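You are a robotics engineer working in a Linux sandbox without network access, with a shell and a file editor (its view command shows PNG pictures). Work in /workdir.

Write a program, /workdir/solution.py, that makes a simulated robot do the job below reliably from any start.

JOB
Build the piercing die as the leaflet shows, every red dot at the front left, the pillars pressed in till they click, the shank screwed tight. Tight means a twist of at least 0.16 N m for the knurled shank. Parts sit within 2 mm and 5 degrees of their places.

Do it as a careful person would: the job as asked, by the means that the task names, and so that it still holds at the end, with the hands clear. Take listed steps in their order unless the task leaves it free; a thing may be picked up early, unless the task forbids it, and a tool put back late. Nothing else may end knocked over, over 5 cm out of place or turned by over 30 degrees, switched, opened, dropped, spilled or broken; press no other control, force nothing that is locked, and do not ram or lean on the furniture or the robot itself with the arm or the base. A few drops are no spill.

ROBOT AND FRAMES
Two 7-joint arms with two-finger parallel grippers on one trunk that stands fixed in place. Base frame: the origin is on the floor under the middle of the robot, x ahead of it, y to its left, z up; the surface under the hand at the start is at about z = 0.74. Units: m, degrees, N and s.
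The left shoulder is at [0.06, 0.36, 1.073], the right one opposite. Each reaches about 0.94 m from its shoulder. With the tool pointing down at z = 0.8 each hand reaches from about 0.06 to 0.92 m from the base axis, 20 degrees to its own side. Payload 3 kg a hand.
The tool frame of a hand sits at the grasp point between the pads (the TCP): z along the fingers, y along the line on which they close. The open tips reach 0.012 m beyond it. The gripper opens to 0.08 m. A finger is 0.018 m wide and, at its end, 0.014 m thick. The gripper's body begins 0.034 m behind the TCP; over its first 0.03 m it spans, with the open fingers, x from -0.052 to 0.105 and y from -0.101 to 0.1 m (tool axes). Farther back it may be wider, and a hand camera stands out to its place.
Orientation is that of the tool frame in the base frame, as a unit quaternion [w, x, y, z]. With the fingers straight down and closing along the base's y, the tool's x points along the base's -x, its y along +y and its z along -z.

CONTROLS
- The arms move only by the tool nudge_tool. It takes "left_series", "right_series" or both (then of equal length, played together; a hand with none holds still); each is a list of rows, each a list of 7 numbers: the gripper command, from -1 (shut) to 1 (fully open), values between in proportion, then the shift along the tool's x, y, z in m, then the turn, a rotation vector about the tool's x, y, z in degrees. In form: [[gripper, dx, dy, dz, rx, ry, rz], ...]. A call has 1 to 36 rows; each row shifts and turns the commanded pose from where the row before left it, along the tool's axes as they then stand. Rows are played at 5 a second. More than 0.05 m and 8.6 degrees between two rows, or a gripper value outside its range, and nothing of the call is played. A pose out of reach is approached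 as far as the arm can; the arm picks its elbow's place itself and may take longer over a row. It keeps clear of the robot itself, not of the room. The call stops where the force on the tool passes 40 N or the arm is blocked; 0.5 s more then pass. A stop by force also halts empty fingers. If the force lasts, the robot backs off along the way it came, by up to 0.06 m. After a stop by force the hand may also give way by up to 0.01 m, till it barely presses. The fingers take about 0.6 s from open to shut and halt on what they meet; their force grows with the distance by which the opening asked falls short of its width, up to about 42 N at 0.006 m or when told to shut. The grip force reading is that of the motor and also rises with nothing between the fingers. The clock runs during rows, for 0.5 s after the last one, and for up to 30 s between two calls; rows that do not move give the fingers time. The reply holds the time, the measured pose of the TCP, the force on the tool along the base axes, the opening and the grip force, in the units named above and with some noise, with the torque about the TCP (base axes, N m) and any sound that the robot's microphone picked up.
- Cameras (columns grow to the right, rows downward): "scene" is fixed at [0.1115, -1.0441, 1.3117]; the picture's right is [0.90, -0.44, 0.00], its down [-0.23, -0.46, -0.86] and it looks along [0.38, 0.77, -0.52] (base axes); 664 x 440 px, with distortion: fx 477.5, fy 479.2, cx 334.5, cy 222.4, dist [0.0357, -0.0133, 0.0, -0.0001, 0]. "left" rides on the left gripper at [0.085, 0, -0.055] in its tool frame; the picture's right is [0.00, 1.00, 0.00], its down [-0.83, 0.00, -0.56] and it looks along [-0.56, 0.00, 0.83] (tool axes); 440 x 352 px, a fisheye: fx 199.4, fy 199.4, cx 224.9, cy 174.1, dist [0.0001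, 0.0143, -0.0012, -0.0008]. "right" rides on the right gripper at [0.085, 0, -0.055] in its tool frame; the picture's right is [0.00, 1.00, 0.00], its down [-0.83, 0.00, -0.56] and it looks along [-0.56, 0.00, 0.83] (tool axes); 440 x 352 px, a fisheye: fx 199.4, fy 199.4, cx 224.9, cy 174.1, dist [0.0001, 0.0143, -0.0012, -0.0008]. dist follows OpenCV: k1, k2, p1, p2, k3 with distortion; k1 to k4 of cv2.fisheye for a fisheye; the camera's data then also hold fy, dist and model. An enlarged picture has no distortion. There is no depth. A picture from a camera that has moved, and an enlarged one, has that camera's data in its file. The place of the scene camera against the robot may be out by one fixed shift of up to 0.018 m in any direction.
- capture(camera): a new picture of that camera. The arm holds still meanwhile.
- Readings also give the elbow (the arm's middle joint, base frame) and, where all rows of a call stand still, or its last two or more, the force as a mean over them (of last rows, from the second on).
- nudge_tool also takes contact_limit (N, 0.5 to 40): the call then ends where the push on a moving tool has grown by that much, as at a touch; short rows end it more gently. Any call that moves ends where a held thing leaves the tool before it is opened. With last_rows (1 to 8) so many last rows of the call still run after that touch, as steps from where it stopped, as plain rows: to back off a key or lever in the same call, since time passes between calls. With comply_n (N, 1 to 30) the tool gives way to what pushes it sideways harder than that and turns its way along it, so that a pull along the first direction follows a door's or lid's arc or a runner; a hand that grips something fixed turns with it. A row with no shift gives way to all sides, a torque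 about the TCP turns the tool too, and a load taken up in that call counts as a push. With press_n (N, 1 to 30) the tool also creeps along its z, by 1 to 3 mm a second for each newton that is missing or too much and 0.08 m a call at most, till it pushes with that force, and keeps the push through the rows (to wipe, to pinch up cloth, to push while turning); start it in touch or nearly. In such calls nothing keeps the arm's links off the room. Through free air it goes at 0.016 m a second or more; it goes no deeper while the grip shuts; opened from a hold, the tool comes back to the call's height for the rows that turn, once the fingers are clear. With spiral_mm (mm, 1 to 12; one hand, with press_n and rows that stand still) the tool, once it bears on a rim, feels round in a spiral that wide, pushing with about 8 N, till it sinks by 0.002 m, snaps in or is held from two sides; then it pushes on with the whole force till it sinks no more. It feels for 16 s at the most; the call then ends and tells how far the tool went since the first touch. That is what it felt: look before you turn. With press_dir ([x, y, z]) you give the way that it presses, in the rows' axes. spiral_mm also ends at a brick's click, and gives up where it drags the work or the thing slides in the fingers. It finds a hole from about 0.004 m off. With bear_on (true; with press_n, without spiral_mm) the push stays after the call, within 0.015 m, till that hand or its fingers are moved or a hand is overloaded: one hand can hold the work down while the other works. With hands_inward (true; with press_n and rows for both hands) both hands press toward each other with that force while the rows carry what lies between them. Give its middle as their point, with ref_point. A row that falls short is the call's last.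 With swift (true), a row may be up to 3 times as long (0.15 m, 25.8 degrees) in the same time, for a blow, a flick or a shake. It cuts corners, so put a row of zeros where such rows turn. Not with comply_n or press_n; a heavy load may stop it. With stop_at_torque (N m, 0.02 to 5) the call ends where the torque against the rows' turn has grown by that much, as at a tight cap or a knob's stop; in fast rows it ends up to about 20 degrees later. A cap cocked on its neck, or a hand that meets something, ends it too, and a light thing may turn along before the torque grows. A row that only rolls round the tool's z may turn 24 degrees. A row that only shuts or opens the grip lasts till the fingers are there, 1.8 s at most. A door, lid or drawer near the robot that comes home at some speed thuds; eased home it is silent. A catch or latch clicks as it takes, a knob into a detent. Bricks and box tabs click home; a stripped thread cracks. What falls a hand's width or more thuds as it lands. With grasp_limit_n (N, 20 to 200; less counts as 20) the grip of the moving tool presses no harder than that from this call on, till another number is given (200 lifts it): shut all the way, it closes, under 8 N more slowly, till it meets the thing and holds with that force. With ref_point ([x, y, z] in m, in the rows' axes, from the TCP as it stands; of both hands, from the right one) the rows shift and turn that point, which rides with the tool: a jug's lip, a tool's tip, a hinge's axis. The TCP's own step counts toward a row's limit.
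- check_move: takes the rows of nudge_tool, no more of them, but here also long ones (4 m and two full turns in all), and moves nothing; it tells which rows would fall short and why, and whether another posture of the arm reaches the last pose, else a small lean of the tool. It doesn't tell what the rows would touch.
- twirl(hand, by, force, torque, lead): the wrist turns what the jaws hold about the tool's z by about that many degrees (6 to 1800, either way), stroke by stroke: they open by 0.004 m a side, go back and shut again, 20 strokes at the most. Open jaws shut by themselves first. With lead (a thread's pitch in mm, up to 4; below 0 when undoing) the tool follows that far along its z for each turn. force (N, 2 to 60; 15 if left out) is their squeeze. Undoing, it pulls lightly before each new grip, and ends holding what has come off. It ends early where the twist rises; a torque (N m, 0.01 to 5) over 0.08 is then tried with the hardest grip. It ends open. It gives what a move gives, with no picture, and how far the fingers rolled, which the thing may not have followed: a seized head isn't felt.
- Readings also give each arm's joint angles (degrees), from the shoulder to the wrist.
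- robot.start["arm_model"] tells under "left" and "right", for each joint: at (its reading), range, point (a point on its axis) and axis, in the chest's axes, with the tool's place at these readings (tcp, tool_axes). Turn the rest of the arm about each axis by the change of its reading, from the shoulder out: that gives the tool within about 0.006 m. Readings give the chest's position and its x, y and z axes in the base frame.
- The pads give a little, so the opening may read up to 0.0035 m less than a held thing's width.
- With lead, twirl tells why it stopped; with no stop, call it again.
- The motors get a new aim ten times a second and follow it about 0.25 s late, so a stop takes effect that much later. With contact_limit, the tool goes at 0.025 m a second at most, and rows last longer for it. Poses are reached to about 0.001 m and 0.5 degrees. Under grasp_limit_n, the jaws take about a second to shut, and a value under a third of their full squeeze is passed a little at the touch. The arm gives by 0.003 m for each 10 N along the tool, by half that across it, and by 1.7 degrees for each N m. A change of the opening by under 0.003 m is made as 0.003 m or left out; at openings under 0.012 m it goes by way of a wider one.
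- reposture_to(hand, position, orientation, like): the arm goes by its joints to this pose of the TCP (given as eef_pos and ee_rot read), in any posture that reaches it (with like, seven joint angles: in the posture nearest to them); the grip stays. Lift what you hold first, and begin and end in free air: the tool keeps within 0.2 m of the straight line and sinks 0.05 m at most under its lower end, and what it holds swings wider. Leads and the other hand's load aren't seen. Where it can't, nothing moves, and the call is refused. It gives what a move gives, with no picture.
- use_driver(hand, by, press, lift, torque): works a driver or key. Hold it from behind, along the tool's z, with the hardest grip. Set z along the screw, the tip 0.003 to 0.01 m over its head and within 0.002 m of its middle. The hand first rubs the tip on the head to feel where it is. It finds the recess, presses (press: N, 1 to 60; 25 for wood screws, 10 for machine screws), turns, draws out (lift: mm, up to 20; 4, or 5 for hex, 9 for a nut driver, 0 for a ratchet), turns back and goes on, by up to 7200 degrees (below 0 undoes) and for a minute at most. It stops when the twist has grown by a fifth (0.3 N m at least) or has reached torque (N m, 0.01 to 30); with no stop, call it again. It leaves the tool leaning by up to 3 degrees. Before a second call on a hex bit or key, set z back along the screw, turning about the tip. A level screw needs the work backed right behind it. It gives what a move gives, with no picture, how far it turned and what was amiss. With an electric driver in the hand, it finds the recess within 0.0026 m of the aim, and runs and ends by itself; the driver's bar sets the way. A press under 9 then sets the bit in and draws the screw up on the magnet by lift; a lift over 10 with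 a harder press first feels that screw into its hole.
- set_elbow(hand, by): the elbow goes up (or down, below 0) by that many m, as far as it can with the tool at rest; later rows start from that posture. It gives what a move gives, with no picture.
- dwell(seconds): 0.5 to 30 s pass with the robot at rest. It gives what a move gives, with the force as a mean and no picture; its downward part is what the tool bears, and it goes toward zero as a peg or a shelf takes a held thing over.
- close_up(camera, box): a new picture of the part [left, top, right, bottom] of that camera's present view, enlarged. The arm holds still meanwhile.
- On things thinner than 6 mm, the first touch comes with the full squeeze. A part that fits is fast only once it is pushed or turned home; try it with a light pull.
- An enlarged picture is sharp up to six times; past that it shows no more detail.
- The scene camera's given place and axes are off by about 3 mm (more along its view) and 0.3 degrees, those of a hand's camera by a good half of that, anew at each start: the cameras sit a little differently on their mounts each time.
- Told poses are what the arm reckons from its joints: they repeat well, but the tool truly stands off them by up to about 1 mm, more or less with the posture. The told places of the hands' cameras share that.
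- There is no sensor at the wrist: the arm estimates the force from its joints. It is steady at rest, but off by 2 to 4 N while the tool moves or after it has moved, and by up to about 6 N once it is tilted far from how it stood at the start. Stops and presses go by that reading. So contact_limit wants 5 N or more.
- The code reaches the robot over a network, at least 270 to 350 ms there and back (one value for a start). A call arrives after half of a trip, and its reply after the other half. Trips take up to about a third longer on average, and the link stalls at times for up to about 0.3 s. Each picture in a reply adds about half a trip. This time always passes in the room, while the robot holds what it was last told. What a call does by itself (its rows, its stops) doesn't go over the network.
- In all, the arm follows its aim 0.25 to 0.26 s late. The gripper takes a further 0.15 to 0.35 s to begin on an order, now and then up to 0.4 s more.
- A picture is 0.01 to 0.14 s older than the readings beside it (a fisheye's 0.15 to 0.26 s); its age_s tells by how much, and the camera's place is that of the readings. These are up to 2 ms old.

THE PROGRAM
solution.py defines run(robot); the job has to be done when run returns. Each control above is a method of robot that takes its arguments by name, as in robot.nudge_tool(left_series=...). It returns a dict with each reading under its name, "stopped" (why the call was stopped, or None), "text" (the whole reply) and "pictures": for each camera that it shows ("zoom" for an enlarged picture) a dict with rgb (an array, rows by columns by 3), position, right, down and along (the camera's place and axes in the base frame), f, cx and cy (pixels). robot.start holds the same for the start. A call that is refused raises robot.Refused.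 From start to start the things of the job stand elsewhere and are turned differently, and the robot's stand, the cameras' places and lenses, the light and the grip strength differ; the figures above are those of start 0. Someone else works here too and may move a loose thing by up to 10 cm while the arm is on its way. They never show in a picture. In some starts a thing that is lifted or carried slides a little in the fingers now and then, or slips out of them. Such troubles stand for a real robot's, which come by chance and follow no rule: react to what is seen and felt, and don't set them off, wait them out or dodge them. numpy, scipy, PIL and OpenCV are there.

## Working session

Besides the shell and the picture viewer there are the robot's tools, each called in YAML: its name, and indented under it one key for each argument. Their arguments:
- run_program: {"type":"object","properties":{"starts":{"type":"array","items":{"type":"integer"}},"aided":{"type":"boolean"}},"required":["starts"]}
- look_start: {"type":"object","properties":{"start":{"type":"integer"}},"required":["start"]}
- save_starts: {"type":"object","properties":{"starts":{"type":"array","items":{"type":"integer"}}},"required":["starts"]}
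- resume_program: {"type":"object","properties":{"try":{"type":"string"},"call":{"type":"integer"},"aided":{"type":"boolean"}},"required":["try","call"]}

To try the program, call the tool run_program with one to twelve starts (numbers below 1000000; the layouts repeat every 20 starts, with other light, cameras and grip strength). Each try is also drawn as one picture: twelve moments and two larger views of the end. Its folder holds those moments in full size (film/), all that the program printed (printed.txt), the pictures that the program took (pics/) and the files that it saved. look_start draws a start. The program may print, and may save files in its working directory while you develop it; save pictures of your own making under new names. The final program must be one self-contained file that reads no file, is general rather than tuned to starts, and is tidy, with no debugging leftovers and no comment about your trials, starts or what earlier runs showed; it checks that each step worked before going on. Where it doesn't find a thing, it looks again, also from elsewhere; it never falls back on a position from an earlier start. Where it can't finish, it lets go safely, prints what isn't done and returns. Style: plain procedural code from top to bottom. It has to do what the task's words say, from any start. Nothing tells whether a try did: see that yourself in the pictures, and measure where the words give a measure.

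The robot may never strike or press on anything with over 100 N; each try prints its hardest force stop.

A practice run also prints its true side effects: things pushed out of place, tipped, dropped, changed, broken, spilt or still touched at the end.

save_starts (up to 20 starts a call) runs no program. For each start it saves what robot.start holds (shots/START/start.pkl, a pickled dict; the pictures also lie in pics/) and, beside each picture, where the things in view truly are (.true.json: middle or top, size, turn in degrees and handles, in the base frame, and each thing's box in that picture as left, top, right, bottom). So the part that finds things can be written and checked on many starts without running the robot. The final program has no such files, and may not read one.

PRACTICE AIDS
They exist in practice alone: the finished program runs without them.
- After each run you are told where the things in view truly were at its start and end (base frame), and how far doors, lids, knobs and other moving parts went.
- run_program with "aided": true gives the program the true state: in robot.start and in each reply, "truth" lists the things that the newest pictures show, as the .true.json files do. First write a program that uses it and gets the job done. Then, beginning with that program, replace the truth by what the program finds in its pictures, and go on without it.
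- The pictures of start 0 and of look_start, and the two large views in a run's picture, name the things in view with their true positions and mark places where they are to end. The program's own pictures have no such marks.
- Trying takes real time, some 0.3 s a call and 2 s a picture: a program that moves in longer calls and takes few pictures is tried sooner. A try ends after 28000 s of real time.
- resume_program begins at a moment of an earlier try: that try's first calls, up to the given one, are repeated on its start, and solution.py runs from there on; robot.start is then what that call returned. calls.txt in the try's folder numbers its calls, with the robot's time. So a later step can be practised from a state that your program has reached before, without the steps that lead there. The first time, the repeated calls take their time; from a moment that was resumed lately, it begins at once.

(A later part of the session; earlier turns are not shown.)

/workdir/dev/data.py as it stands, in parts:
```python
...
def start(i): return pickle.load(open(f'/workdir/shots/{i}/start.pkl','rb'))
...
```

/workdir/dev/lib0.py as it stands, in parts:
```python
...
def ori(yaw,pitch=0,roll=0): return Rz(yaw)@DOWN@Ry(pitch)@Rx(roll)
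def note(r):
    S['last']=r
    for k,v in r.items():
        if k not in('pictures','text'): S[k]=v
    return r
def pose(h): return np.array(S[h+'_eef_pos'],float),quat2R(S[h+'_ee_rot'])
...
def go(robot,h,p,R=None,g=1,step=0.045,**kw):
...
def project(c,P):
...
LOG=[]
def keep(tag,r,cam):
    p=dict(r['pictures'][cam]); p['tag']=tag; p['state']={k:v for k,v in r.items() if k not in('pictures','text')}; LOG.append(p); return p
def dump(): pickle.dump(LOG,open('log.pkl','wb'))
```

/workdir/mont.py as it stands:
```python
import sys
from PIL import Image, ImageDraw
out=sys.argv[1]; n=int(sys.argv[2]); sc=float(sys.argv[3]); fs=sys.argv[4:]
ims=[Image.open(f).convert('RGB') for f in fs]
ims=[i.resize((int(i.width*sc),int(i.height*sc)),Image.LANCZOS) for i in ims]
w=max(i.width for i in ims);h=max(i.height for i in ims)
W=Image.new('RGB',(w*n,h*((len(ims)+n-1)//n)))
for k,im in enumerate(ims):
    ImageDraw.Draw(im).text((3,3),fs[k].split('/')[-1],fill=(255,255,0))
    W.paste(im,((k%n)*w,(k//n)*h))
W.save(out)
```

run_program:
  starts: [0]

```text
start 0: the program ran to its end; ended at 29 s after 25 calls; force stops 0; side effects: none; picture: runs/003_start0/film.png
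truly, at the start (base frame, m): dowel middle [0.565, 0.013, 0.775], turned -90.0 degrees; stop collar middle [0.423, 0.256, 0.755], turned 135.0 degrees; pillar spring middle [0.63, -0.477, 0.756], turned -127.0 degrees; dowel middle [0.565, -0.033, 0.775], turned -90.0 degrees; stop collar middle [0.392, -0.059, 0.755], turned 1.0 degrees; pillar spring middle [0.43, -0.678, 0.756], turned 24.0 degrees; small die button middle [0.387, -0.338, 0.753], turned -46.0 degrees; small punch middle [0.598, -0.692, 0.768], turned -162.0 degrees; medium die button middle [0.342, -0.349, 0.753], turned 123.0 degrees; medium punch middle [0.518, -0.39, 0.768], turned 0.0 degrees; large die button middle [0.321, -0.561, 0.753], turned -2.0 degrees; large punch middle [0.322, -0.263, 0.768], turned -40.0 degrees; die block middle [0.376, -0.145, 0.748], turned -164.0 degrees; stripper plate middle [0.377, 0.058, 0.744], turned 139.0 degrees; punch plate middle [0.385, -0.494, 0.745], turned -85.0 degrees; upper die shoe middle [0.462, -0.488, 0.756], turned -90.0 degrees
truly, at the end (base frame, m): dowel middle [0.565, 0.013, 0.775], turned -90.0 degrees; stop collar middle [0.423, 0.256, 0.755], turned 135.0 degrees; pillar spring middle [0.63, -0.477, 0.756], turned -127.0 degrees; dowel middle [0.565, -0.033, 0.775], turned -90.0 degrees; stop collar middle [0.392, -0.059, 0.755], turned 1.0 degrees; pillar spring middle [0.43, -0.678, 0.756], turned 24.0 degrees; small die button middle [0.387, -0.338, 0.753], turned -46.0 degrees; small punch middle [0.598, -0.692, 0.768], turned -162.0 degrees; medium die button middle [0.342, -0.349, 0.753], turned 123.0 degrees; medium punch middle [0.518, -0.39, 0.768], turned 0.0 degrees; large die button middle [0.321, -0.561,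 0.753], turned -2.0 degrees; large punch middle [0.322, -0.263, 0.768], turned -40.0 degrees; die block middle [0.376, -0.145, 0.748], turned -164.0 degrees; stripper plate middle [0.377, 0.058, 0.744], turned 139.0 degrees; punch plate middle [0.385, -0.494, 0.745], turned -85.0 degrees; upper die shoe middle [0.462, -0.488, 0.756], turned -90.0 degrees
0.1 0.  0.5] deg [0.1701 0.1918 0.2036] None t 10.8 real 1.0 [] F [-0.5, 0.0, 0.8] w 0.08
go right [ 0.4 -0.6  0.9] err mm [-0.2 -1.  -0.5] deg [-0.2711 -0.2404 -0.2572] None t 13.0 real 0.8 [] F [-0.5, -0.7, 0.6] w 0.08
go right [ 0.4 -0.6  0.9] err mm [0.3 0.3 0.2] deg [ 0.2976  0.1718 -0.155 ] None t 15.9 real 1.1 [] F [-1.5, -0.9, 1.0] w 0.08
go right [ 0.4 -0.6  0.9] err mm [-0.6 -0.7 -0.2] deg [ 0.2569 -0.4449 93.5118] None t 20.7 real 1.9 [] F [-1.2, -0.5, 0.8] w 0.08
go right [ 0.4 -0.6  0.9] err mm [-1.8 -1.1  0.3] deg [ 0.3415 -0.3415 63.512 ] None t 22.2 real 0.6 [] F [-1.7, -1.0, 0.8] w 0.08
time: 27.0
left_eef_pos: [0.5707, 0.0389, 1.0757]
left_ee_rot: [-0.001, -0.001, 1.0, 0.0]
left_force: [-1.1, 2.4, -1.0]
left_torque: [-0.21, -0.11, 0.11]
left_width: 0.08
left_grip_force: 0.0
left_joint angles: [27.4, 9.4, 5.0, 105.8, -0.8, 64.9, 32.8]
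left_elbow: [0.1739, 0.2932, 1.3711]
right_eef_pos: [0.4997, -0.2995, 0.9801]
right_ee_rot: [0.0, -0.002, 1.0, 0.001]
right_force: [-1.1, -0.2, -0.7]
right_torque: [-0.05, -0.24, 0.12]
right_width: 0.08
right_grip_force: 0.0
right_joint angles: [-10.5, -10.8, 18.3, 144.9, 4.9, 45.4, 3.9]
right_elbow: [0.0818, -0.3381, 1.3979]
chest position: [0.0002, 0.0001, 1.0729]
chest axes: [[1.0, 0.0001, 0.0], [-0.0001, 1.0, 0.0], [0.0, 0.0, 1.0]] 1.9121580123901367
{'stopped': None, 'text': 'right hand would fall short: row 3, 4 (row 3: the arm is stretched; short by 0.01 m and 0.0 degrees; no clear posture reaches the last pose from here)', 'right hand would fall short': 'row 3, 4 (row 3: the arm is stretched; short by 0.01 m and 0.0 degrees; no clear posture reaches the last pose from here)', 'pictures': {}} 0.5831892490386963
time: 28.7
left_eef_pos: [0.5707, 0.0389, 1.0757]
left_ee_rot: [-0.001, -0.001, 1.0, 0.0]
left_force: [-1.3, 2.5, -0.8]
left_mean force: [-1.3, 2.3, -0.98]
left_torque: [-0.22, -0.13, 0.11]
left_width: 0.08
left_grip_force: 0.0
left_joint angles: [27.4, 9.4, 5.0, 105.8, -0.8, 64.9, 32.8]
left_elbow: [0.1739, 0.2932, 1.3711]
right_eef_pos: [0.4997, -0.2997, 0.9804]
right_ee_rot: [0.0, -0.001, 1.0, 0.002]
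right_force: [-1.1, -0.2, -0.7]
right_mean force: [-1.09, -0.22, -0.73]
right_torque: [-0.03, -0.23, 0.12]
right_width: 0.08
right_grip_force: 0.1
right_joint angles: [-10.5, -10.8, 18.4, 144.9, 5.0, 45.4, 4.0]
right_elbow: [0.0818, -0.3381, 1.3979]
chest position: [0.0001, 0.0001, 1.0729]
chest axes: [[1.0, 0.0, 0.0], [0.0, 1.0, 0.0], [0.0, 0.0, 1.0]] 0.4939703941345215
taken 0.5297281742095947
```

```bash
cd /workdir; D=$(ls -d runs/* | tail -1); ls $D $D/pics; cut -c1-600 $D/printed.txt
```

```text
runs/003_start0:
calls.txt
film
film.png
log.pkl
pics
printed.txt
solution.py

runs/003_start0/pics:
000_left.json
000_left.png
000_right.json
000_right.png
000_scene.json
000_scene.png
002_zoom.json
002_zoom.png
003_zoom.json
003_zoom.png
004_zoom.json
004_zoom.png
005_zoom.json
005_zoom.png
006_zoom.json
006_zoom.png
007_zoom.json
007_zoom.png
008_zoom.json
008_zoom.png
009_zoom.json
009_zoom.png
012_zoom.json
012_zoom.png
015_zoom.json
015_zoom.png
017_zoom.json
017_zoom.png
020_zoom.json
020_zoom.png
022_zoom.json
022_zoom.png
025_zoom.json
025_zoom.png
030_right.json
030_right.png
go right [ 0.45 -0.5   0.95] err mm [-0.6  0.1 -0.5] deg [0.2292 0.     0.2292] None t 1.5 real 0.7 [] F [-0.4, -0.2, -0.1] w 0.08
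time: 1.5
left_eef_pos: [0.5708, 0.0389, 1.0757]
left_ee_rot: [-0.001, -0.001, 1.0, 0.0]
left_force: [-1.3, 0.5, 0.1]
left_torque: [-0.13, -0.14, 0.08]
left_width: 0.08
left_grip_force: 0.1
left_joint angles: [27.4, 9.4, 5.0, 105.8, -0.8, 64.9, 32.8]
left_elbow: [0.1739, 0.2932, 1.3711]
right_eef_pos: [0.4494, -0.4999, 0.9495]
right_ee_rot: [0.0, -0.002, 1.0, 0.002]
right_force: [-0.4, -0.2, -0.1]
right_torque: [-0.15, -0.16, 0.02]
right_width: 0.08
right_grip_force: 0.2
right_joint angles: [-8.6, -11.9, -11.6, 151.9, -3.4, 39.8, -17.5]
right_elbow: [0.0711, -0.378, 1.3991]
right joints allow a turn about the tool's z of: [140.0, -230.0]
chest position: [0.0001, 0.0003, 1.0729]
chest axes: [[1.0, -0.0001, -0.0001], [0.0001, 1.0, -0.0002], [0.0001, 0.0002, 1.0]]
dict_keys(['stopped', 'text', 'time', 'left_eef_pos', 'left_ee_rot', 'left_force', 'left_torque', 'left_width', 'left_grip_force', 'left_joint angles', 'left_elbow', 'right_eef_pos', 'right_ee_rot', 'right_force', 'right_torque', 'right_width', 'right_grip_force', 'right_joint angles', 'right_elbow', "right joints allow a turn about the tool's z of", 'chest position', 'chest axes', 'pictures'])
[185, 134, 265, 214] {'position': array([ 0.3648, -0.4991,  1.005 ]), 'right': array([-0.002 ,  1.    , -0.0011]), 'down': array([0.8269, 0.0023, 0.5623]), 'along': array([ 0.5623,  0.0003, -0.8269]), 'f': 1067.2, 'cx': 219.2, 'cy': 220.5, 'age_s': 0.242, 'rgb': (440, 440, 3), 'tag': 'box'} 5.35 times; it has an f, cx and cy of its own 0.5166208744049072 ['stopped', 'text', '5.35 times; it has an f, cx and cy of its own', 'pictures']
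[205, 154, 245, 194] {'position': array([ 0.365 , -0.4989,  1.005 ]), 'right': array([-0.0017,  1.    , -0.0014]), 'down': array([0.8272, 0.0022, 0.562 ]), 'along': array([ 0.562 , -0.0001, -0.8272]), 'f': 1641.4, 'cx': 218.8, 'cy': 220.9, 'age_s': 0.238, 'rgb': (440, 440, 3), 'tag': 'box'} 8.23 times; it has an f, cx and cy of its own 0.5345911979675293 ['stopped', 'text', '8.23 times; it has an f, cx and cy of its own', 'pictures']
[215, 164, 235, 184] {'position': array([ 0.365 , -0.4989,  1.0049]), 'right': array([-0.0016,  1.    , -0.0013]), 'down': array([0.8272, 0.002 , 0.5619]), 'along': array([ 0.5619, -0.0001, -0.8272]), 'f': 1641.4, 'cx': 218.8, 'cy': 220.9, 'age_s': 0.233, 'rgb': (440, 440, 3), 'tag': 'box'} 8.23 times; it has an f, cx and cy of its own 0.48864030838012695 ['stopped', 'text', '8.23 times; it has an f, cx and cy of its own', 'pictures']
[185, 20, 265, 100] {'position': array([ 0.365 , -0.4989,  1.005 ]), 'right': array([-0.0015,  1.    , -0.0013]), 'down': array([0.8272, 0.002 , 0.562 ]), 'along': array([ 0.562 , -0.0001, -0.8272]), 'f': 738.9, 'cx': 219.4, 'cy': 728.0, 'age_s': 0.215, 'rgb': (440, 440, 3), 'tag': 'box'} 3.71 times; it has an f, cx and cy of its own 0.5558872222900391 ['stopped', 'text', '3.71 times; it has an f, cx and cy of its own', 'pictures']
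[100, 20, 350, 120] {'position': array([ 0.365 , -0.4989,  1.005 ]), 'right': array([-0.0015,  1.    , -0.0013]), 'down': array([0.8272, 0.002 , 0.562 ]), 'along': array([ 0.562 , -0.0001, -0.8272]), 'f': 232.4, 'cx': 219.6, 'cy': 387.8, 'age_s': 0.224, 'rgb': (440, 440, 3), 'tag': 'box'} 1.17 times; it has an f, cx and cy of its own 0.5798904895782471 ['stopped', 'text', '1.17 times; it has an f, cx and cy of its own', 'pictures']
[20, 134, 100, 214] {'position': array([ 0.365 , -0.4989,  1.005 ]), 'right': array([-0.0015,  1.    , -0.0012]), 'down': array([0.8272, 0.002 , 0.562 ]), 'along': array([ 0.562 , -0.0001, -0.8272]), 'f': 476.7, 'cx': 784.0, 'cy': 220.2, 'age_s': 0.233, 'rgb': (440, 440, 3), 'tag': 'box'} 2.39 times; it has an f, cx and cy of its own 0.5090138912200928 ['stopped', 'text', '2.39 times; it has an f, cx and cy of its own', 'pictures']
[0, 0, 440, 352] {'position': array([ 0.365 , -0.4989,  1.005 ]), 'right': array([-0.0015,  1.    , -0.0013]), 'down': array([0.8272, 0.002 , 0.562 ]), 'along': array([ 0.562 , -0.0001, -0.8272]), 'f': 102.6, 'cx': 219.8, 'cy': 219.8, 'age_s': 0.228, 'rgb': (440, 440, 3), 'tag': 'box'} 0.51 times; it has an f, cx and cy of its own 0.6108436584472656 ['stopped', 'text', '0.51 times; it has an f, cx and cy of its own', 'pictures']
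[205.5, 54.5, 245.5, 94.5] {'position': array([ 0.365 , -0.4989,  1.005 ]), 'right': array([-0.0015,  1.    , -0.0013]), 'down': array([0.8272, 0.002 , 0.562 ]), 'along': array([ 0.562 , -0.0001, -0.8272]), 'f': 1641.4, 'cx': 214.1, 'cy': 1128.6, 'age_s': 0.213, 'rgb': (440, 440, 3), 'tag': 'box'} 8.23 times; it has an f, cx and cy of its own 0.5331478118896484 ['stopped', 'text', '8.23 times; it has an f, cx and cy of its own', 'pictures']
go right [ 0.4 -0.6  0.9] err mm [0.  0.4 0.6] deg [-0.4584 -0.1146 -0.3438] None t 7.9 real 1.0 [] F [-1.1, 0.7, 0.5] w 0.08
go right [ 0.4 -0.6  0.9] err mm [0.1 0.  0.5] deg [0.1701 0.1918 0.2036] None t 10.8 real 1.0 [] F [-0.5, 0.0, 0.8] w 0.08
go right [ 0.4 -0.6  0.9] err mm [-0.2 -1.  -0.5] deg [-0.2711 -0.2404 -0.2572] None t 13.0 real 0.8 [] F [-0.5, -0.7, 0.6] w 0.08
go right [ 0.4 -0.6  0.9] err mm [0.3 0.3 0.2] deg [ 0.2976  0.1718 -0.155 ] None t 15.9 real 1.1 [] F [-1.5, -0.9, 1.0] w 0.08
go right [ 0.4 -0.6  0.9] err mm [-0.6 -0.7 -0.2] deg [ 0.2569 -0.4449 93.5118] None t 20.7 real 1.9 [] F [-1.2, -0.5, 0.8] w 0.08
go right [ 0.4 -0.6  0.9] err mm [-1.8 -1.1  0.3] deg [ 0.3415 -0.3415 63.512 ] None t 22.2 real 0.6 [] F [-1.7, -1.0, 0.8] w 0.08
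time: 27.0
left_eef_pos: [0.5707, 0.0389, 1.0757]
left_ee_rot: [-0.001, -0.001, 1.0, 0.0]
left_force: [-1.1, 2.4, -1.0]
left_torque: [-0.21, -0.11, 0.11]
left_width: 0.08
left_grip_force: 0.0
left_joint angles: [27.4, 9.4, 5.0, 105.8, -0.8, 64.9, 32.8]
left_elbow: [0.1739, 0.2932, 1.3711]
right_eef_pos: [0.4997, -0.2995, 0.9801]
right_ee_rot: [0.0, -0.002, 1.0, 0.001]
right_force: [-1.1, -0.2, -0.7]
right_torque: [-0.05, -0.24, 0.12]
right_width: 0.08
right_grip_force: 0.0
right_joint angles: [-10.5, -10.8, 18.3, 144.9, 4.9, 45.4, 3.9]
right_elbow: [0.0818, -0.3381, 1.3979]
chest position: [0.0002, 0.0001, 1.0729]
chest axes: [[1.0, 0.0001, 0.0], [-0.0001, 1.0, 0.0], [0.0, 0.0, 1.0]] 1.9121580123901367
{'stopped': None, 'text': 'right hand would fall short: row 3, 4 (row 3: the arm is stretched; short by 0.01 m and 0.0 degrees; no clear posture reaches the last pose from here)', 'right hand would fall short': 'row 3, 4 (row 3: the arm is stretched; short by 0.01 m and 0.0 degrees; no clear posture reaches the last pose from here)', 'pictures': {}} 0.5831892490386963
time: 28.7
left_eef_pos: [0.5707, 0.0389, 1.0757]
left_ee_rot: [-0.001, -0.001, 1.0, 0.0]
left_force: [-1.3, 2.5, -0.8]
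left_mean force: [-1.3, 2.3, -0.98]
left_torque: [-0.22, -0.13, 0.11]
left_width: 0.08
left_grip_force: 0.0
left_joint angles: [27.4, 9.4, 5.0, 105.8, -0.8, 64.9, 32.8]
left_elbow: [0.1739, 0.2932, 1.3711]
right_eef_pos: [0.4997, -0.2997, 0.9804]
right_ee_rot: [0.0, -0.001, 1.0, 0.002]
right_force: [-1.1, -0.2, -0.7]
right_mean force: [-1.09, -0.22, -0.73]
right_torque: [-0.03, -0.23, 0.12]
right_width: 0.08
right_grip_force: 0.1
right_joint angles: [-10.5, -10.8, 18.4, 144.9, 5.0, 45.4, 4.0]
right_elbow: [0.0818, -0.3381, 1.3979]
chest position: [0.0001, 0.0001, 1.0729]
chest axes: [[1.0, 0.0, 0.0], [0.0, 1.0, 0.0], [0.0, 0.0, 1.0]] 0.4939703941345215
taken 0.5297281742095947
```

```bash
cd /workdir; P=runs/003_start0/pics; python3 mont.py /tmp/a.png 4 1 $P/00[2356789]_zoom.png $P/030_right.png;  python3 mont.py /tmp/b.png 3 1 $P/0[12]*_zoom.png
```

```text
(no output)
```

View /tmp/a.png

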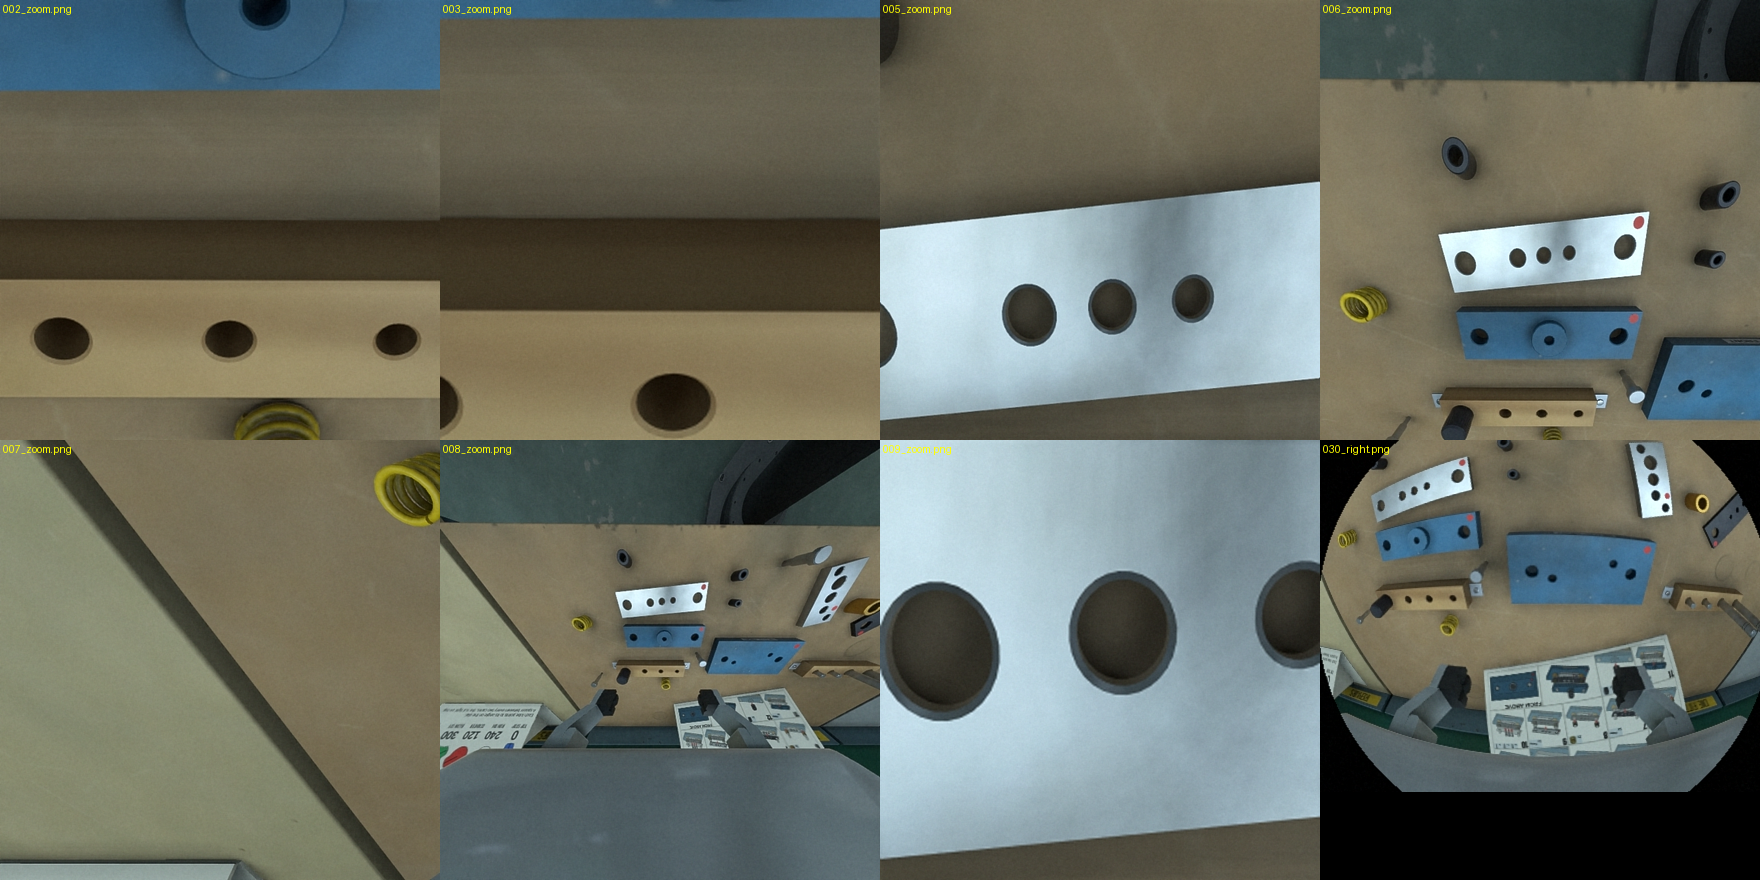

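View /tmp/b.png

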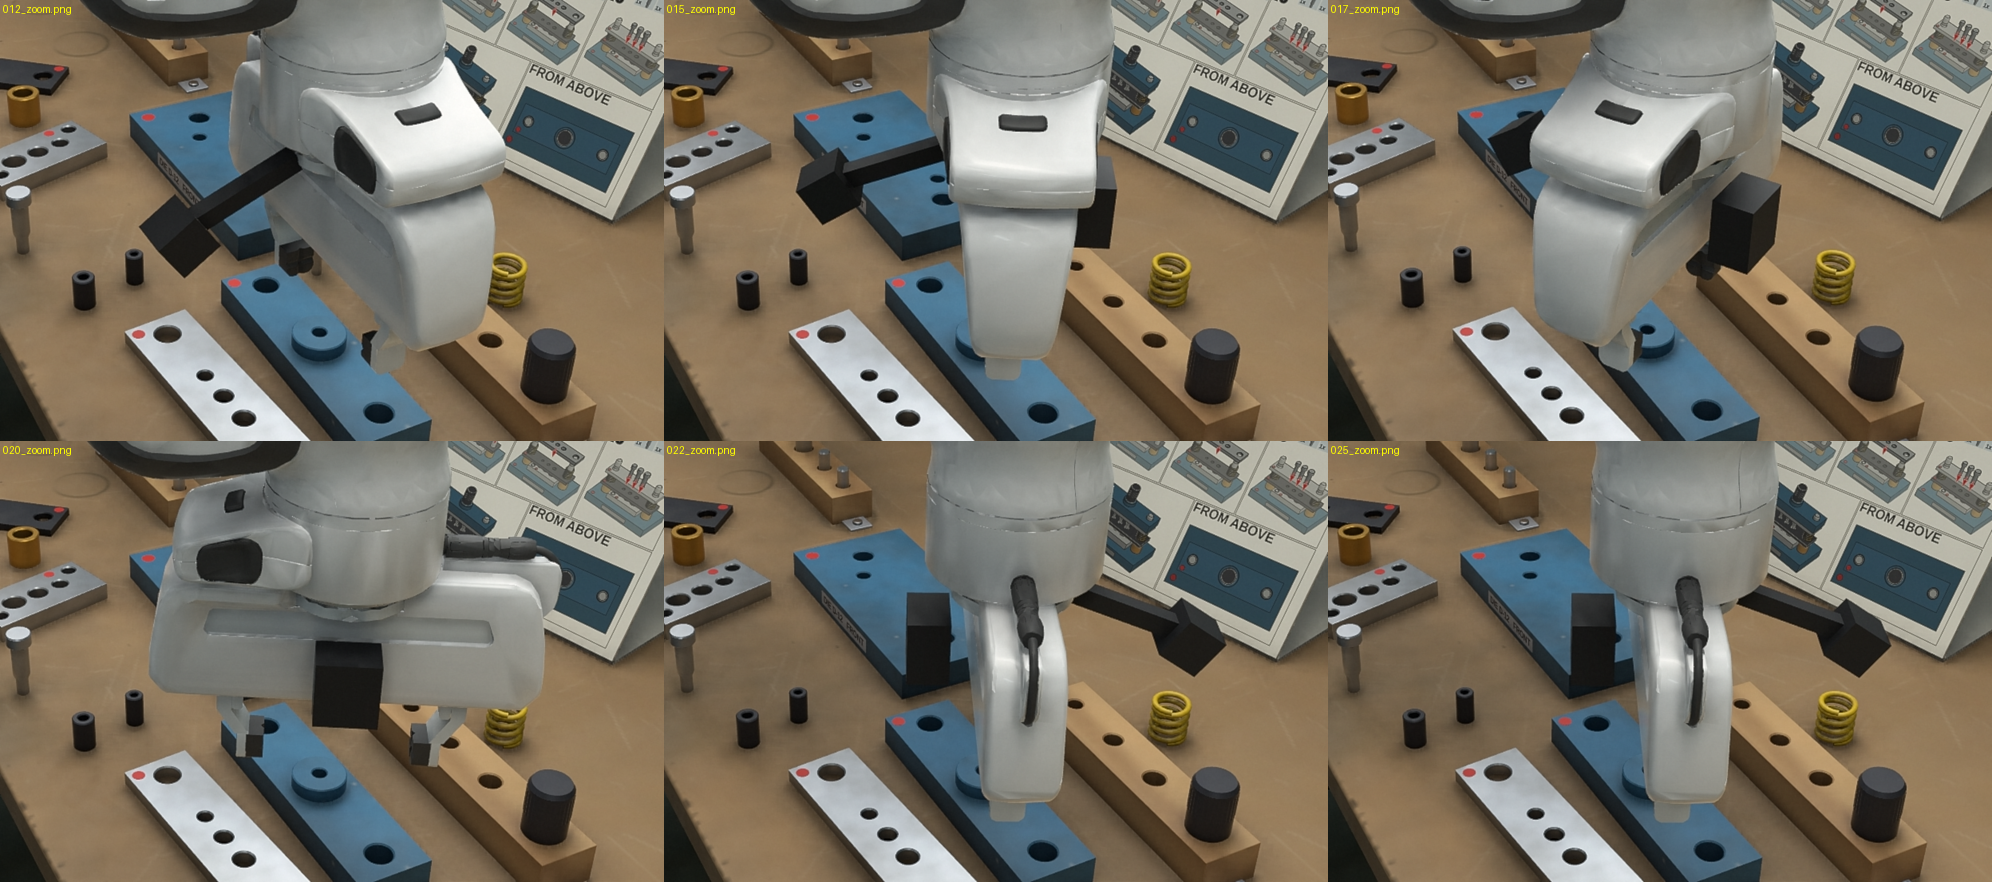

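```bash
cd /workdir; cat >> dev/lib0.py <<'E'
LENS={}
def cam_axes(h,p,R):
    al=np.array([-0.5605,0,0.8282]); dn=np.array([-0.8282,0,-0.5605])
    return dict(LENS[h],position=p+R@[0.085,0,-0.055],right=R[:,1],down=R@dn,along=R@al)
def zoom(robot,h,centre,half,tag=''):
    c=cam_axes(h,*pose(h)); d=np.array(centre)-c['position']; q=np.array([d@c['right'],d@c['down'],d@c['along']])
    a,b=q[:2]/q[2]; s=half/q[2]*np.linalg.norm(q)/q[2]
    P=[c['position']+c['along']+c['right']*(a+i*s)+c['down']*(b+j*s) for i,j in((-1,0),(1,0),(0,-1),(0,1))]
    u=project(c,P); m=project(c,centre)
    box=[u[0,0],m[1]-0.6*(m[1]-u[2,1]),u[1,0],m[1]+0.6*(u[3,1]-m[1])]
    box=[float(np.clip(x,0,L)) for x,L in zip(box,(440,352,440,352))]
    r=robot.close_up(camera=h,box=box); p=keep(tag,r,'zoom'); p['state']=dict(S,last=None); p['hand']=h; p['box']=box
    return p
def init(robot):
    note(robot.start)
    for h in('left','right'): LENS[h]={k:v for k,v in robot.start['pictures'][h].items() if k in('f','fy','cx','cy','dist','model')}
def settle(robot): note(robot.dwell(seconds=0.5))
def view(robot,h,target,dist,yaw,pitch=0,off=20,g=1):
    "camera sees target 'off' degrees from the tool axis"
    R=ori(yaw,pitch); d=R@np.array([-np.sin(np.radians(off)),0,np.cos(np.radians(off))])
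    p=np.array(target)-d*dist-R@[0.085,0,-0.055]
    go(robot,h,p,R,g); settle(robot)
E
cat > dev/e2.py <<'E'
def run(robot):
    init(robot)
    go(robot,'left',[0.5,0.3,1.08],ori(0))
    sh=np.array([0.53,-0.22,0.765])
    for yaw in (0,-80,0,90,170,90,0):
        view(robot,'right',sh,0.27,yaw,off=18); zoom(robot,'right',sh,0.125,'shoe')
        if len(LOG)<12:
            for dy in(-0.06,0.06): zoom(robot,'right',sh+[0,dy,0],0.06,'shoe')
    for name,c,half in (('die',[0.376,-0.145,0.756],0.07),('punchplate',[0.385,-0.494,0.75],0.105),('upper',[0.462,-0.488,0.765],0.105),('rack2',[0.565,-0.52,0.77],0.125)):
        for yaw in (0,90):
            view(robot,'right',c,0.24,yaw,off=12); zoom(robot,'right',c,half,name)
            zoom(robot,'right',c,half/2,name)
            if name=='rack2': zoom(robot,'right',[0.565,-0.595,0.79],0.04,'shank')
    for name,c in (('bs',[0.387,-0.338,0.753]),('bm',[0.342,-0.349,0.753]),('bl',[0.321,-0.561,0.753]),('ps',[0.598,-0.692,0.768]),('pm',[0.518,-0.39,0.768]),('pl',[0.322,-0.263,0.768]),('spring',[0.43,-0.678,0.756]),('collar',[0.392,-0.059,0.755])):
        for yaw,off,d in ((90,12,0.2),(90,38,0.23)):
            view(robot,'right',c,d,yaw,off=off); zoom(robot,'right',c,0.03,name)
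    go(robot,'right',[0.45,-0.4,1.05],ori(0))
    for name,c,half in (('strip',[0.377,0.058,0.748],0.105),('rack1',[0.565,0.05,0.8],0.13)):
        for yaw,off in ((0,12),(-90,12),(0,40)):
            view(robot,'left',c,0.28,yaw,off=off); zoom(robot,'left',c,half,name)
            zoom(robot,'left',c,half/2,name)
            if name=='rack1': zoom(robot,'left',[0.565,0.09,0.84],0.07,'pillar');zoom(robot,'left',[0.565,-0.01,0.78],0.04,'dowel')
    dump()
E
cat dev/lib0.py dev/e2.py > solution.py
```

```text
(no output)
```

run_program:
  starts: [0]

```text
start 0: the program ran to its end; ended at 191 s after 143 calls; force stops 0; side effects: none; picture: runs/004_start0/film.png
truly, at the start (base frame, m): dowel middle [0.565, 0.013, 0.775], turned -90.0 degrees; stop collar middle [0.423, 0.256, 0.755], turned 135.0 degrees; pillar spring middle [0.63, -0.477, 0.756], turned -127.0 degrees; dowel middle [0.565, -0.033, 0.775], turned -90.0 degrees; stop collar middle [0.392, -0.059, 0.755], turned 1.0 degrees; pillar spring middle [0.43, -0.678, 0.756], turned 24.0 degrees; small die button middle [0.387, -0.338, 0.753], turned -46.0 degrees; small punch middle [0.598, -0.692, 0.768], turned -162.0 degrees; medium die button middle [0.342, -0.349, 0.753], turned 123.0 degrees; medium punch middle [0.518, -0.39, 0.768], turned 0.0 degrees; large die button middle [0.321, -0.561, 0.753], turned -2.0 degrees; large punch middle [0.322, -0.263, 0.768], turned -40.0 degrees; die block middle [0.376, -0.145, 0.748], turned -164.0 degrees; stripper plate middle [0.377, 0.058, 0.744], turned 139.0 degrees; punch plate middle [0.385, -0.494, 0.745], turned -85.0 degrees; upper die shoe middle [0.462, -0.488, 0.756], turned -90.0 degrees
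truly, at the end (base frame, m): dowel middle [0.565, 0.013, 0.775], turned -90.0 degrees; stop collar middle [0.423, 0.256, 0.755], turned 135.0 degrees; pillar spring middle [0.63, -0.477, 0.756], turned -127.0 degrees; dowel middle [0.565, -0.033, 0.775], turned -90.0 degrees; stop collar middle [0.392, -0.059, 0.755], turned 1.0 degrees; pillar spring middle [0.43, -0.678, 0.756], turned 24.0 degrees; small die button middle [0.387, -0.338, 0.753], turned -46.0 degrees; small punch middle [0.598, -0.692, 0.768], turned -162.0 degrees; medium die button middle [0.342, -0.349, 0.753], turned 123.0 degrees; medium punch middle [0.518, -0.39, 0.768], turned 0.0 degrees; large die button middle [0.321, -0.561, 0.753], turned -2.0 degrees; large punch middle [0.322, -0.263, 0.768], turned -40.0 degrees; die block middle [0.376, -0.145, 0.748], turned -164.0 degrees; stripper plate middle [0.377, 0.058, 0.744], turned 139.0 degrees; punch plate middle [0.385, -0.494, 0.745], turned -85.0 degrees; upper die shoe middle [0.462, -0.488, 0.756], turned -90.0 degrees
 0.5] w 0.08
go right [ 0.598  -0.6486  0.9086] err mm [ 1.      0.4823 -0.1295] deg [-0.2431  0.081   0.1621] None t 110.2 real 0.9 [] F [-1.1, -1.5, 0.0] w 0.08
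go right [ 0.598  -0.7486  0.8942] err mm [0.     0.0021 0.1575] deg [0.3242 0.1621 0.3242] None t 113.6 real 0.6 [] F [0.4, 1.2, 0.7] w 0.08
go right [ 0.518  -0.3466  0.9086] err mm [ 1.4    -0.9177  0.3705] deg [-0.1621  0.      0.    ] None t 119.0 real 1.3 [] F [-0.5, -0.6, 1.1] w 0.08
go right [ 0.518  -0.4466  0.8942] err mm [-0.8     1.1021 -0.8425] deg [ 0.      0.     -0.3242] None t 123.1 real 0.8 [] F [-0.2, -0.7, 0.6] w 0.08
go right [ 0.322  -0.2196  0.9086] err mm [-0.4    -1.4177 -0.2295] deg [-0.    -0.162 -0.081] None t 127.2 real 0.9 [] F [-0.4, 0.1, 0.3] w 0.08
go right [ 0.322  -0.3196  0.8942] err mm [ 0.     -0.1979  0.6575] deg [-0.2431 -0.2431  0.3242] None t 130.5 real 0.6 [] F [-0.7, -0.5, 0.3] w 0.08
go right [ 0.43   -0.6346  0.8966] err mm [-1.4    -0.7177 -0.2295] deg [ 0.      0.1621 -0.1621] None t 135.0 real 1.1 [] F [0.5, -0.5, -0.1] w 0.08
go right [ 0.43   -0.7346  0.8822] err mm [-0.3     0.4021 -0.1425] deg [ 0.081   0.081  -0.1621] None t 138.4 real 0.6 [] F [0.1, -0.3, 1.0] w 0.08
go right [ 0.392  -0.0156  0.8956] err mm [-0.9    -1.4177  1.7705] deg [ 0.1621 -0.1621  0.1621] None t 145.1 real 1.8 [] F [-0.9, -0.6, 0.6] w 0.08
go right [ 0.392  -0.1156  0.8812] err mm [-1.      1.4021 -0.3425] deg [-0.1621  0.      0.1621] None t 149.2 real 0.8 [] F [-0.5, -0.5, 1.9] w 0.08
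go right [ 0.45 -0.4   1.05] err mm [-1.2 -1.6 -0.1] deg [ 0.3438 -0.1146 -0.1146] None t 154.3 real 1.2 [] F [0.0, 0.3, 1.0] w 0.08
go left [0.4038 0.058  0.9669] err mm [-0.6847  1.8     0.3187] deg [0.     0.1146 0.1146] None t 157.3 real 1.2 [] F [-1.2, 2.4, -0.8] w 0.08
go left [0.377  0.0312 0.9669] err mm [-0.5    -0.6153  0.5187] deg [-0.2431 -0.2431 -0.1621] None t 163.8 real 1.4 [] F [0.0, 1.5, -0.7] w 0.08
go left [0.282  0.058  0.9075] err mm [-0.1195  0.9    -0.1924] deg [ 0.3438 -0.2292 -0.3438] None t 169.5 real 1.3 [] F [-0.8, 0.8, -0.5] w 0.08
go left [0.5918 0.05   1.0189] err mm [ 1.0153  1.3    -1.4813] deg [0.     0.4584 0.2292] None t 174.3 real 1.0 [] F [-0.9, 2.1, 0.2] w 0.08
go left [0.565  0.0232 1.0189] err mm [ 0.      0.0847 -0.4813] deg [ 0.1621  0.     -0.3242] None t 180.9 real 1.2 [] F [2.5, 0.4, -0.6] w 0.08
go left [0.47   0.05   0.9595] err mm [ 0.5805 -0.7     0.7076] deg [-0.2292  0.2292  0.3438] None t 187.5 real 1.2 [] F [-0.1, 0.2, -1.9] w 0.08
```

```bash
cd /workdir; D=$(ls -d runs/* | tail -1); echo $D; cut -c1-110 $D/printed.txt | head -50; cat > dev/show.py <<'E'
import sys,pickle,numpy as np,cv2
def tile(ims,n,out='/tmp/a.png',sc=1):
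    ims=[cv2.resize(i,None,fx=sc,fy=sc,interpolation=cv2.INTER_AREA if sc<1 else cv2.INTER_CUBIC) if sc!=1 else i for i in ims]
    h=max(i.shape[0] for i in ims);w=max(i.shape[1] for i in ims)
    W=np.zeros((h*((len(ims)+n-1)//n),w*n,3),np.uint8)
    for k,i in enumerate(ims): W[k//n*h:k//n*h+i.shape[0],k%n*w:k%n*w+i.shape[1]]=i
    cv2.imwrite(out,W[...,::-1])
def lab(im,t):
    im=np.ascontiguousarray(im).copy(); cv2.putText(im,t,(3,16),0,0.6,(255,255,0),1,cv2.LINE_AA); return im
if __name__=='__main__':
    L=pickle.load(open(sys.argv[1],'rb')); idx=eval(sys.argv[2]) if len(sys.argv)>2 else range(len(L))
    tile([lab(L[i]['rgb'],f"{i} {L[i]['tag']}") for i in idx if i<len(L)],int(sys.argv[3]),sc=float(sys.argv[4]))
E
python3 dev/show.py $D/log.pkl "range(80)" 10 0.45
```

```text
runs/004_start0
go left [0.5  0.3  1.08] err mm [ 0.5 -1.1 -0.3] deg [0.     0.1146 0.1146] None t 2.9 real 1.2 [] F [-1.0, 1.
go right [ 0.5316 -0.22    0.9668] err mm [ 0.0346 -1.      0.3147] deg [0.     0.1146 0.1146] None t 5.1 real
go right [ 0.5303 -0.2215  0.9668] err mm [0.2282 0.6416 0.2147] deg [ 0.1756 -0.1473 -0.3448] None t 11.8 rea
go right [ 0.5316 -0.22    0.9668] err mm [-0.4654  0.8     0.2147] deg [-0.2292  0.1146  0.1146] None t 17.7 
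go right [ 0.53   -0.2184  0.9668] err mm [-0.1    -0.5654  0.0147] deg [0.     0.     0.3242] None t 23.9 rea
go right [ 0.5285 -0.2197  0.9668] err mm [ 0.3416  0.3282 -0.0853] deg [ 0.1142 -0.01    0.13  ] None t 29.8 
go right [ 0.53   -0.2184  0.9668] err mm [0.4    0.0346 0.4147] deg [-0.1621  0.      0.1621] None t 34.5 rea
go right [ 0.5316 -0.22    0.9668] err mm [-0.5654  0.4     0.0147] deg [-0.1146 -0.1146 -0.3438] None t 39.7 
go right [ 0.4111 -0.145   0.9358] err mm [ 0.0988 -1.1    -0.2554] deg [-0.1146 -0.2292 -0.2292] None t 43.2 
go right [ 0.376  -0.1099  0.9358] err mm [-0.4     0.1988  0.3446] deg [0.     0.     0.1621] None t 48.8 rea
go right [ 0.4201 -0.494   0.9298] err mm [ 0.4988 -0.4    -1.2554] deg [0.4584 0.1146 0.1146] None t 54.6 rea
go right [ 0.385  -0.4589  0.9298] err mm [ 0.6     0.4988 -0.1554] deg [-0.081 -0.081  0.   ] None t 60.3 rea
go right [ 0.4971 -0.488   0.9448] err mm [ 0.0988  0.4    -0.0554] deg [0.3438 0.2292 0.    ] None t 65.9 rea
go right [ 0.462  -0.4529  0.9448] err mm [-0.5     0.1988  0.0446] deg [-0.081  -0.081   0.4049] None t 71.6 
go right [ 0.6001 -0.52    0.9498] err mm [ 0.5988 -0.6    -0.3554] deg [ 0.     -0.1146 -0.3438] None t 77.3 
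go right [ 0.565  -0.4849  0.9498] err mm [ 0.2    -0.2012 -0.3554] deg [-0.1621  0.      0.1621] None t 83.5 
go right [ 0.387  -0.2946  0.8936] err mm [-1.1     0.3823  1.1705] deg [-0.162  0.    -0.081] None t 88.7 rea
go right [ 0.387  -0.3946  0.8792] err mm [ 0.4    -0.2979 -0.7425] deg [0.5673 0.081  0.1621] None t 91.9 rea
go right [ 0.342  -0.3056  0.8936] err mm [-0.1     0.2823  0.6705] deg [ 0.1621 -0.      0.    ] None t 96.1 
go right [ 0.342  -0.4056  0.8792] err mm [-0.5    -0.2979  0.0575] deg [ 0.4052 -0.081   0.1621] None t 99.4 
go right [ 0.321  -0.5176  0.8936] err mm [ 0.5    -0.7177  0.6705] deg [-0.081   0.081   0.1621] None t 102.7
go right [ 0.321  -0.6176  0.8792] err mm [-0.7    -0.0979  0.2575] deg [-0.081  -0.2431 -0.3242] None t 106.1
go right [ 0.598  -0.6486  0.9086] err mm [ 1.      0.4823 -0.1295] deg [-0.2431  0.081   0.1621] None t 110.2
go right [ 0.598  -0.7486  0.8942] err mm [0.     0.0021 0.1575] deg [0.3242 0.1621 0.3242] None t 113.6 real 
go right [ 0.518  -0.3466  0.9086] err mm [ 1.4    -0.9177  0.3705] deg [-0.1621  0.      0.    ] None t 119.0
go right [ 0.518  -0.4466  0.8942] err mm [-0.8     1.1021 -0.8425] deg [ 0.      0.     -0.3242] None t 123.1
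go right [ 0.322  -0.2196  0.9086] err mm [-0.4    -1.4177 -0.2295] deg [-0.    -0.162 -0.081] None t 127.2 re
go right [ 0.322  -0.3196  0.8942] err mm [ 0.     -0.1979  0.6575] deg [-0.2431 -0.2431  0.3242] None t 130.5
go right [ 0.43   -0.6346  0.8966] err mm [-1.4    -0.7177 -0.2295] deg [ 0.      0.1621 -0.1621] None t 135.0
go right [ 0.43   -0.7346  0.8822] err mm [-0.3     0.4021 -0.1425] deg [ 0.081   0.081  -0.1621] None t 138.4
go right [ 0.392  -0.0156  0.8956] err mm [-0.9    -1.4177  1.7705] deg [ 0.1621 -0.1621  0.1621] None t 145.1
go right [ 0.392  -0.1156  0.8812] err mm [-1.      1.4021 -0.3425] deg [-0.1621  0.      0.1621] None t 149.2
go right [ 0.45 -0.4   1.05] err mm [-1.2 -1.6 -0.1] deg [ 0.3438 -0.1146 -0.1146] None t 154.3 real 1.2 [] F 
go left [0.4038 0.058  0.9669] err mm [-0.6847  1.8     0.3187] deg [0.     0.1146 0.1146] None t 157.3 real 1
go left [0.377  0.0312 0.9669] err mm [-0.5    -0.6153  0.5187] deg [-0.2431 -0.2431 -0.1621] None t 163.8 rea
go left [0.282  0.058  0.9075] err mm [-0.1195  0.9    -0.1924] deg [ 0.3438 -0.2292 -0.3438] None t 169.5 rea
go left [0.5918 0.05   1.0189] err mm [ 1.0153  1.3    -1.4813] deg [0.     0.4584 0.2292] None t 174.3 real 1
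go left [0.565  0.0232 1.0189] err mm [ 0.      0.0847 -0.4813] deg [ 0.1621  0.     -0.3242] None t 180.9 rea
go left [0.47   0.05   0.9595] err mm [ 0.5805 -0.7     0.7076] deg [-0.2292  0.2292  0.3438] None t 187.5 rea
```

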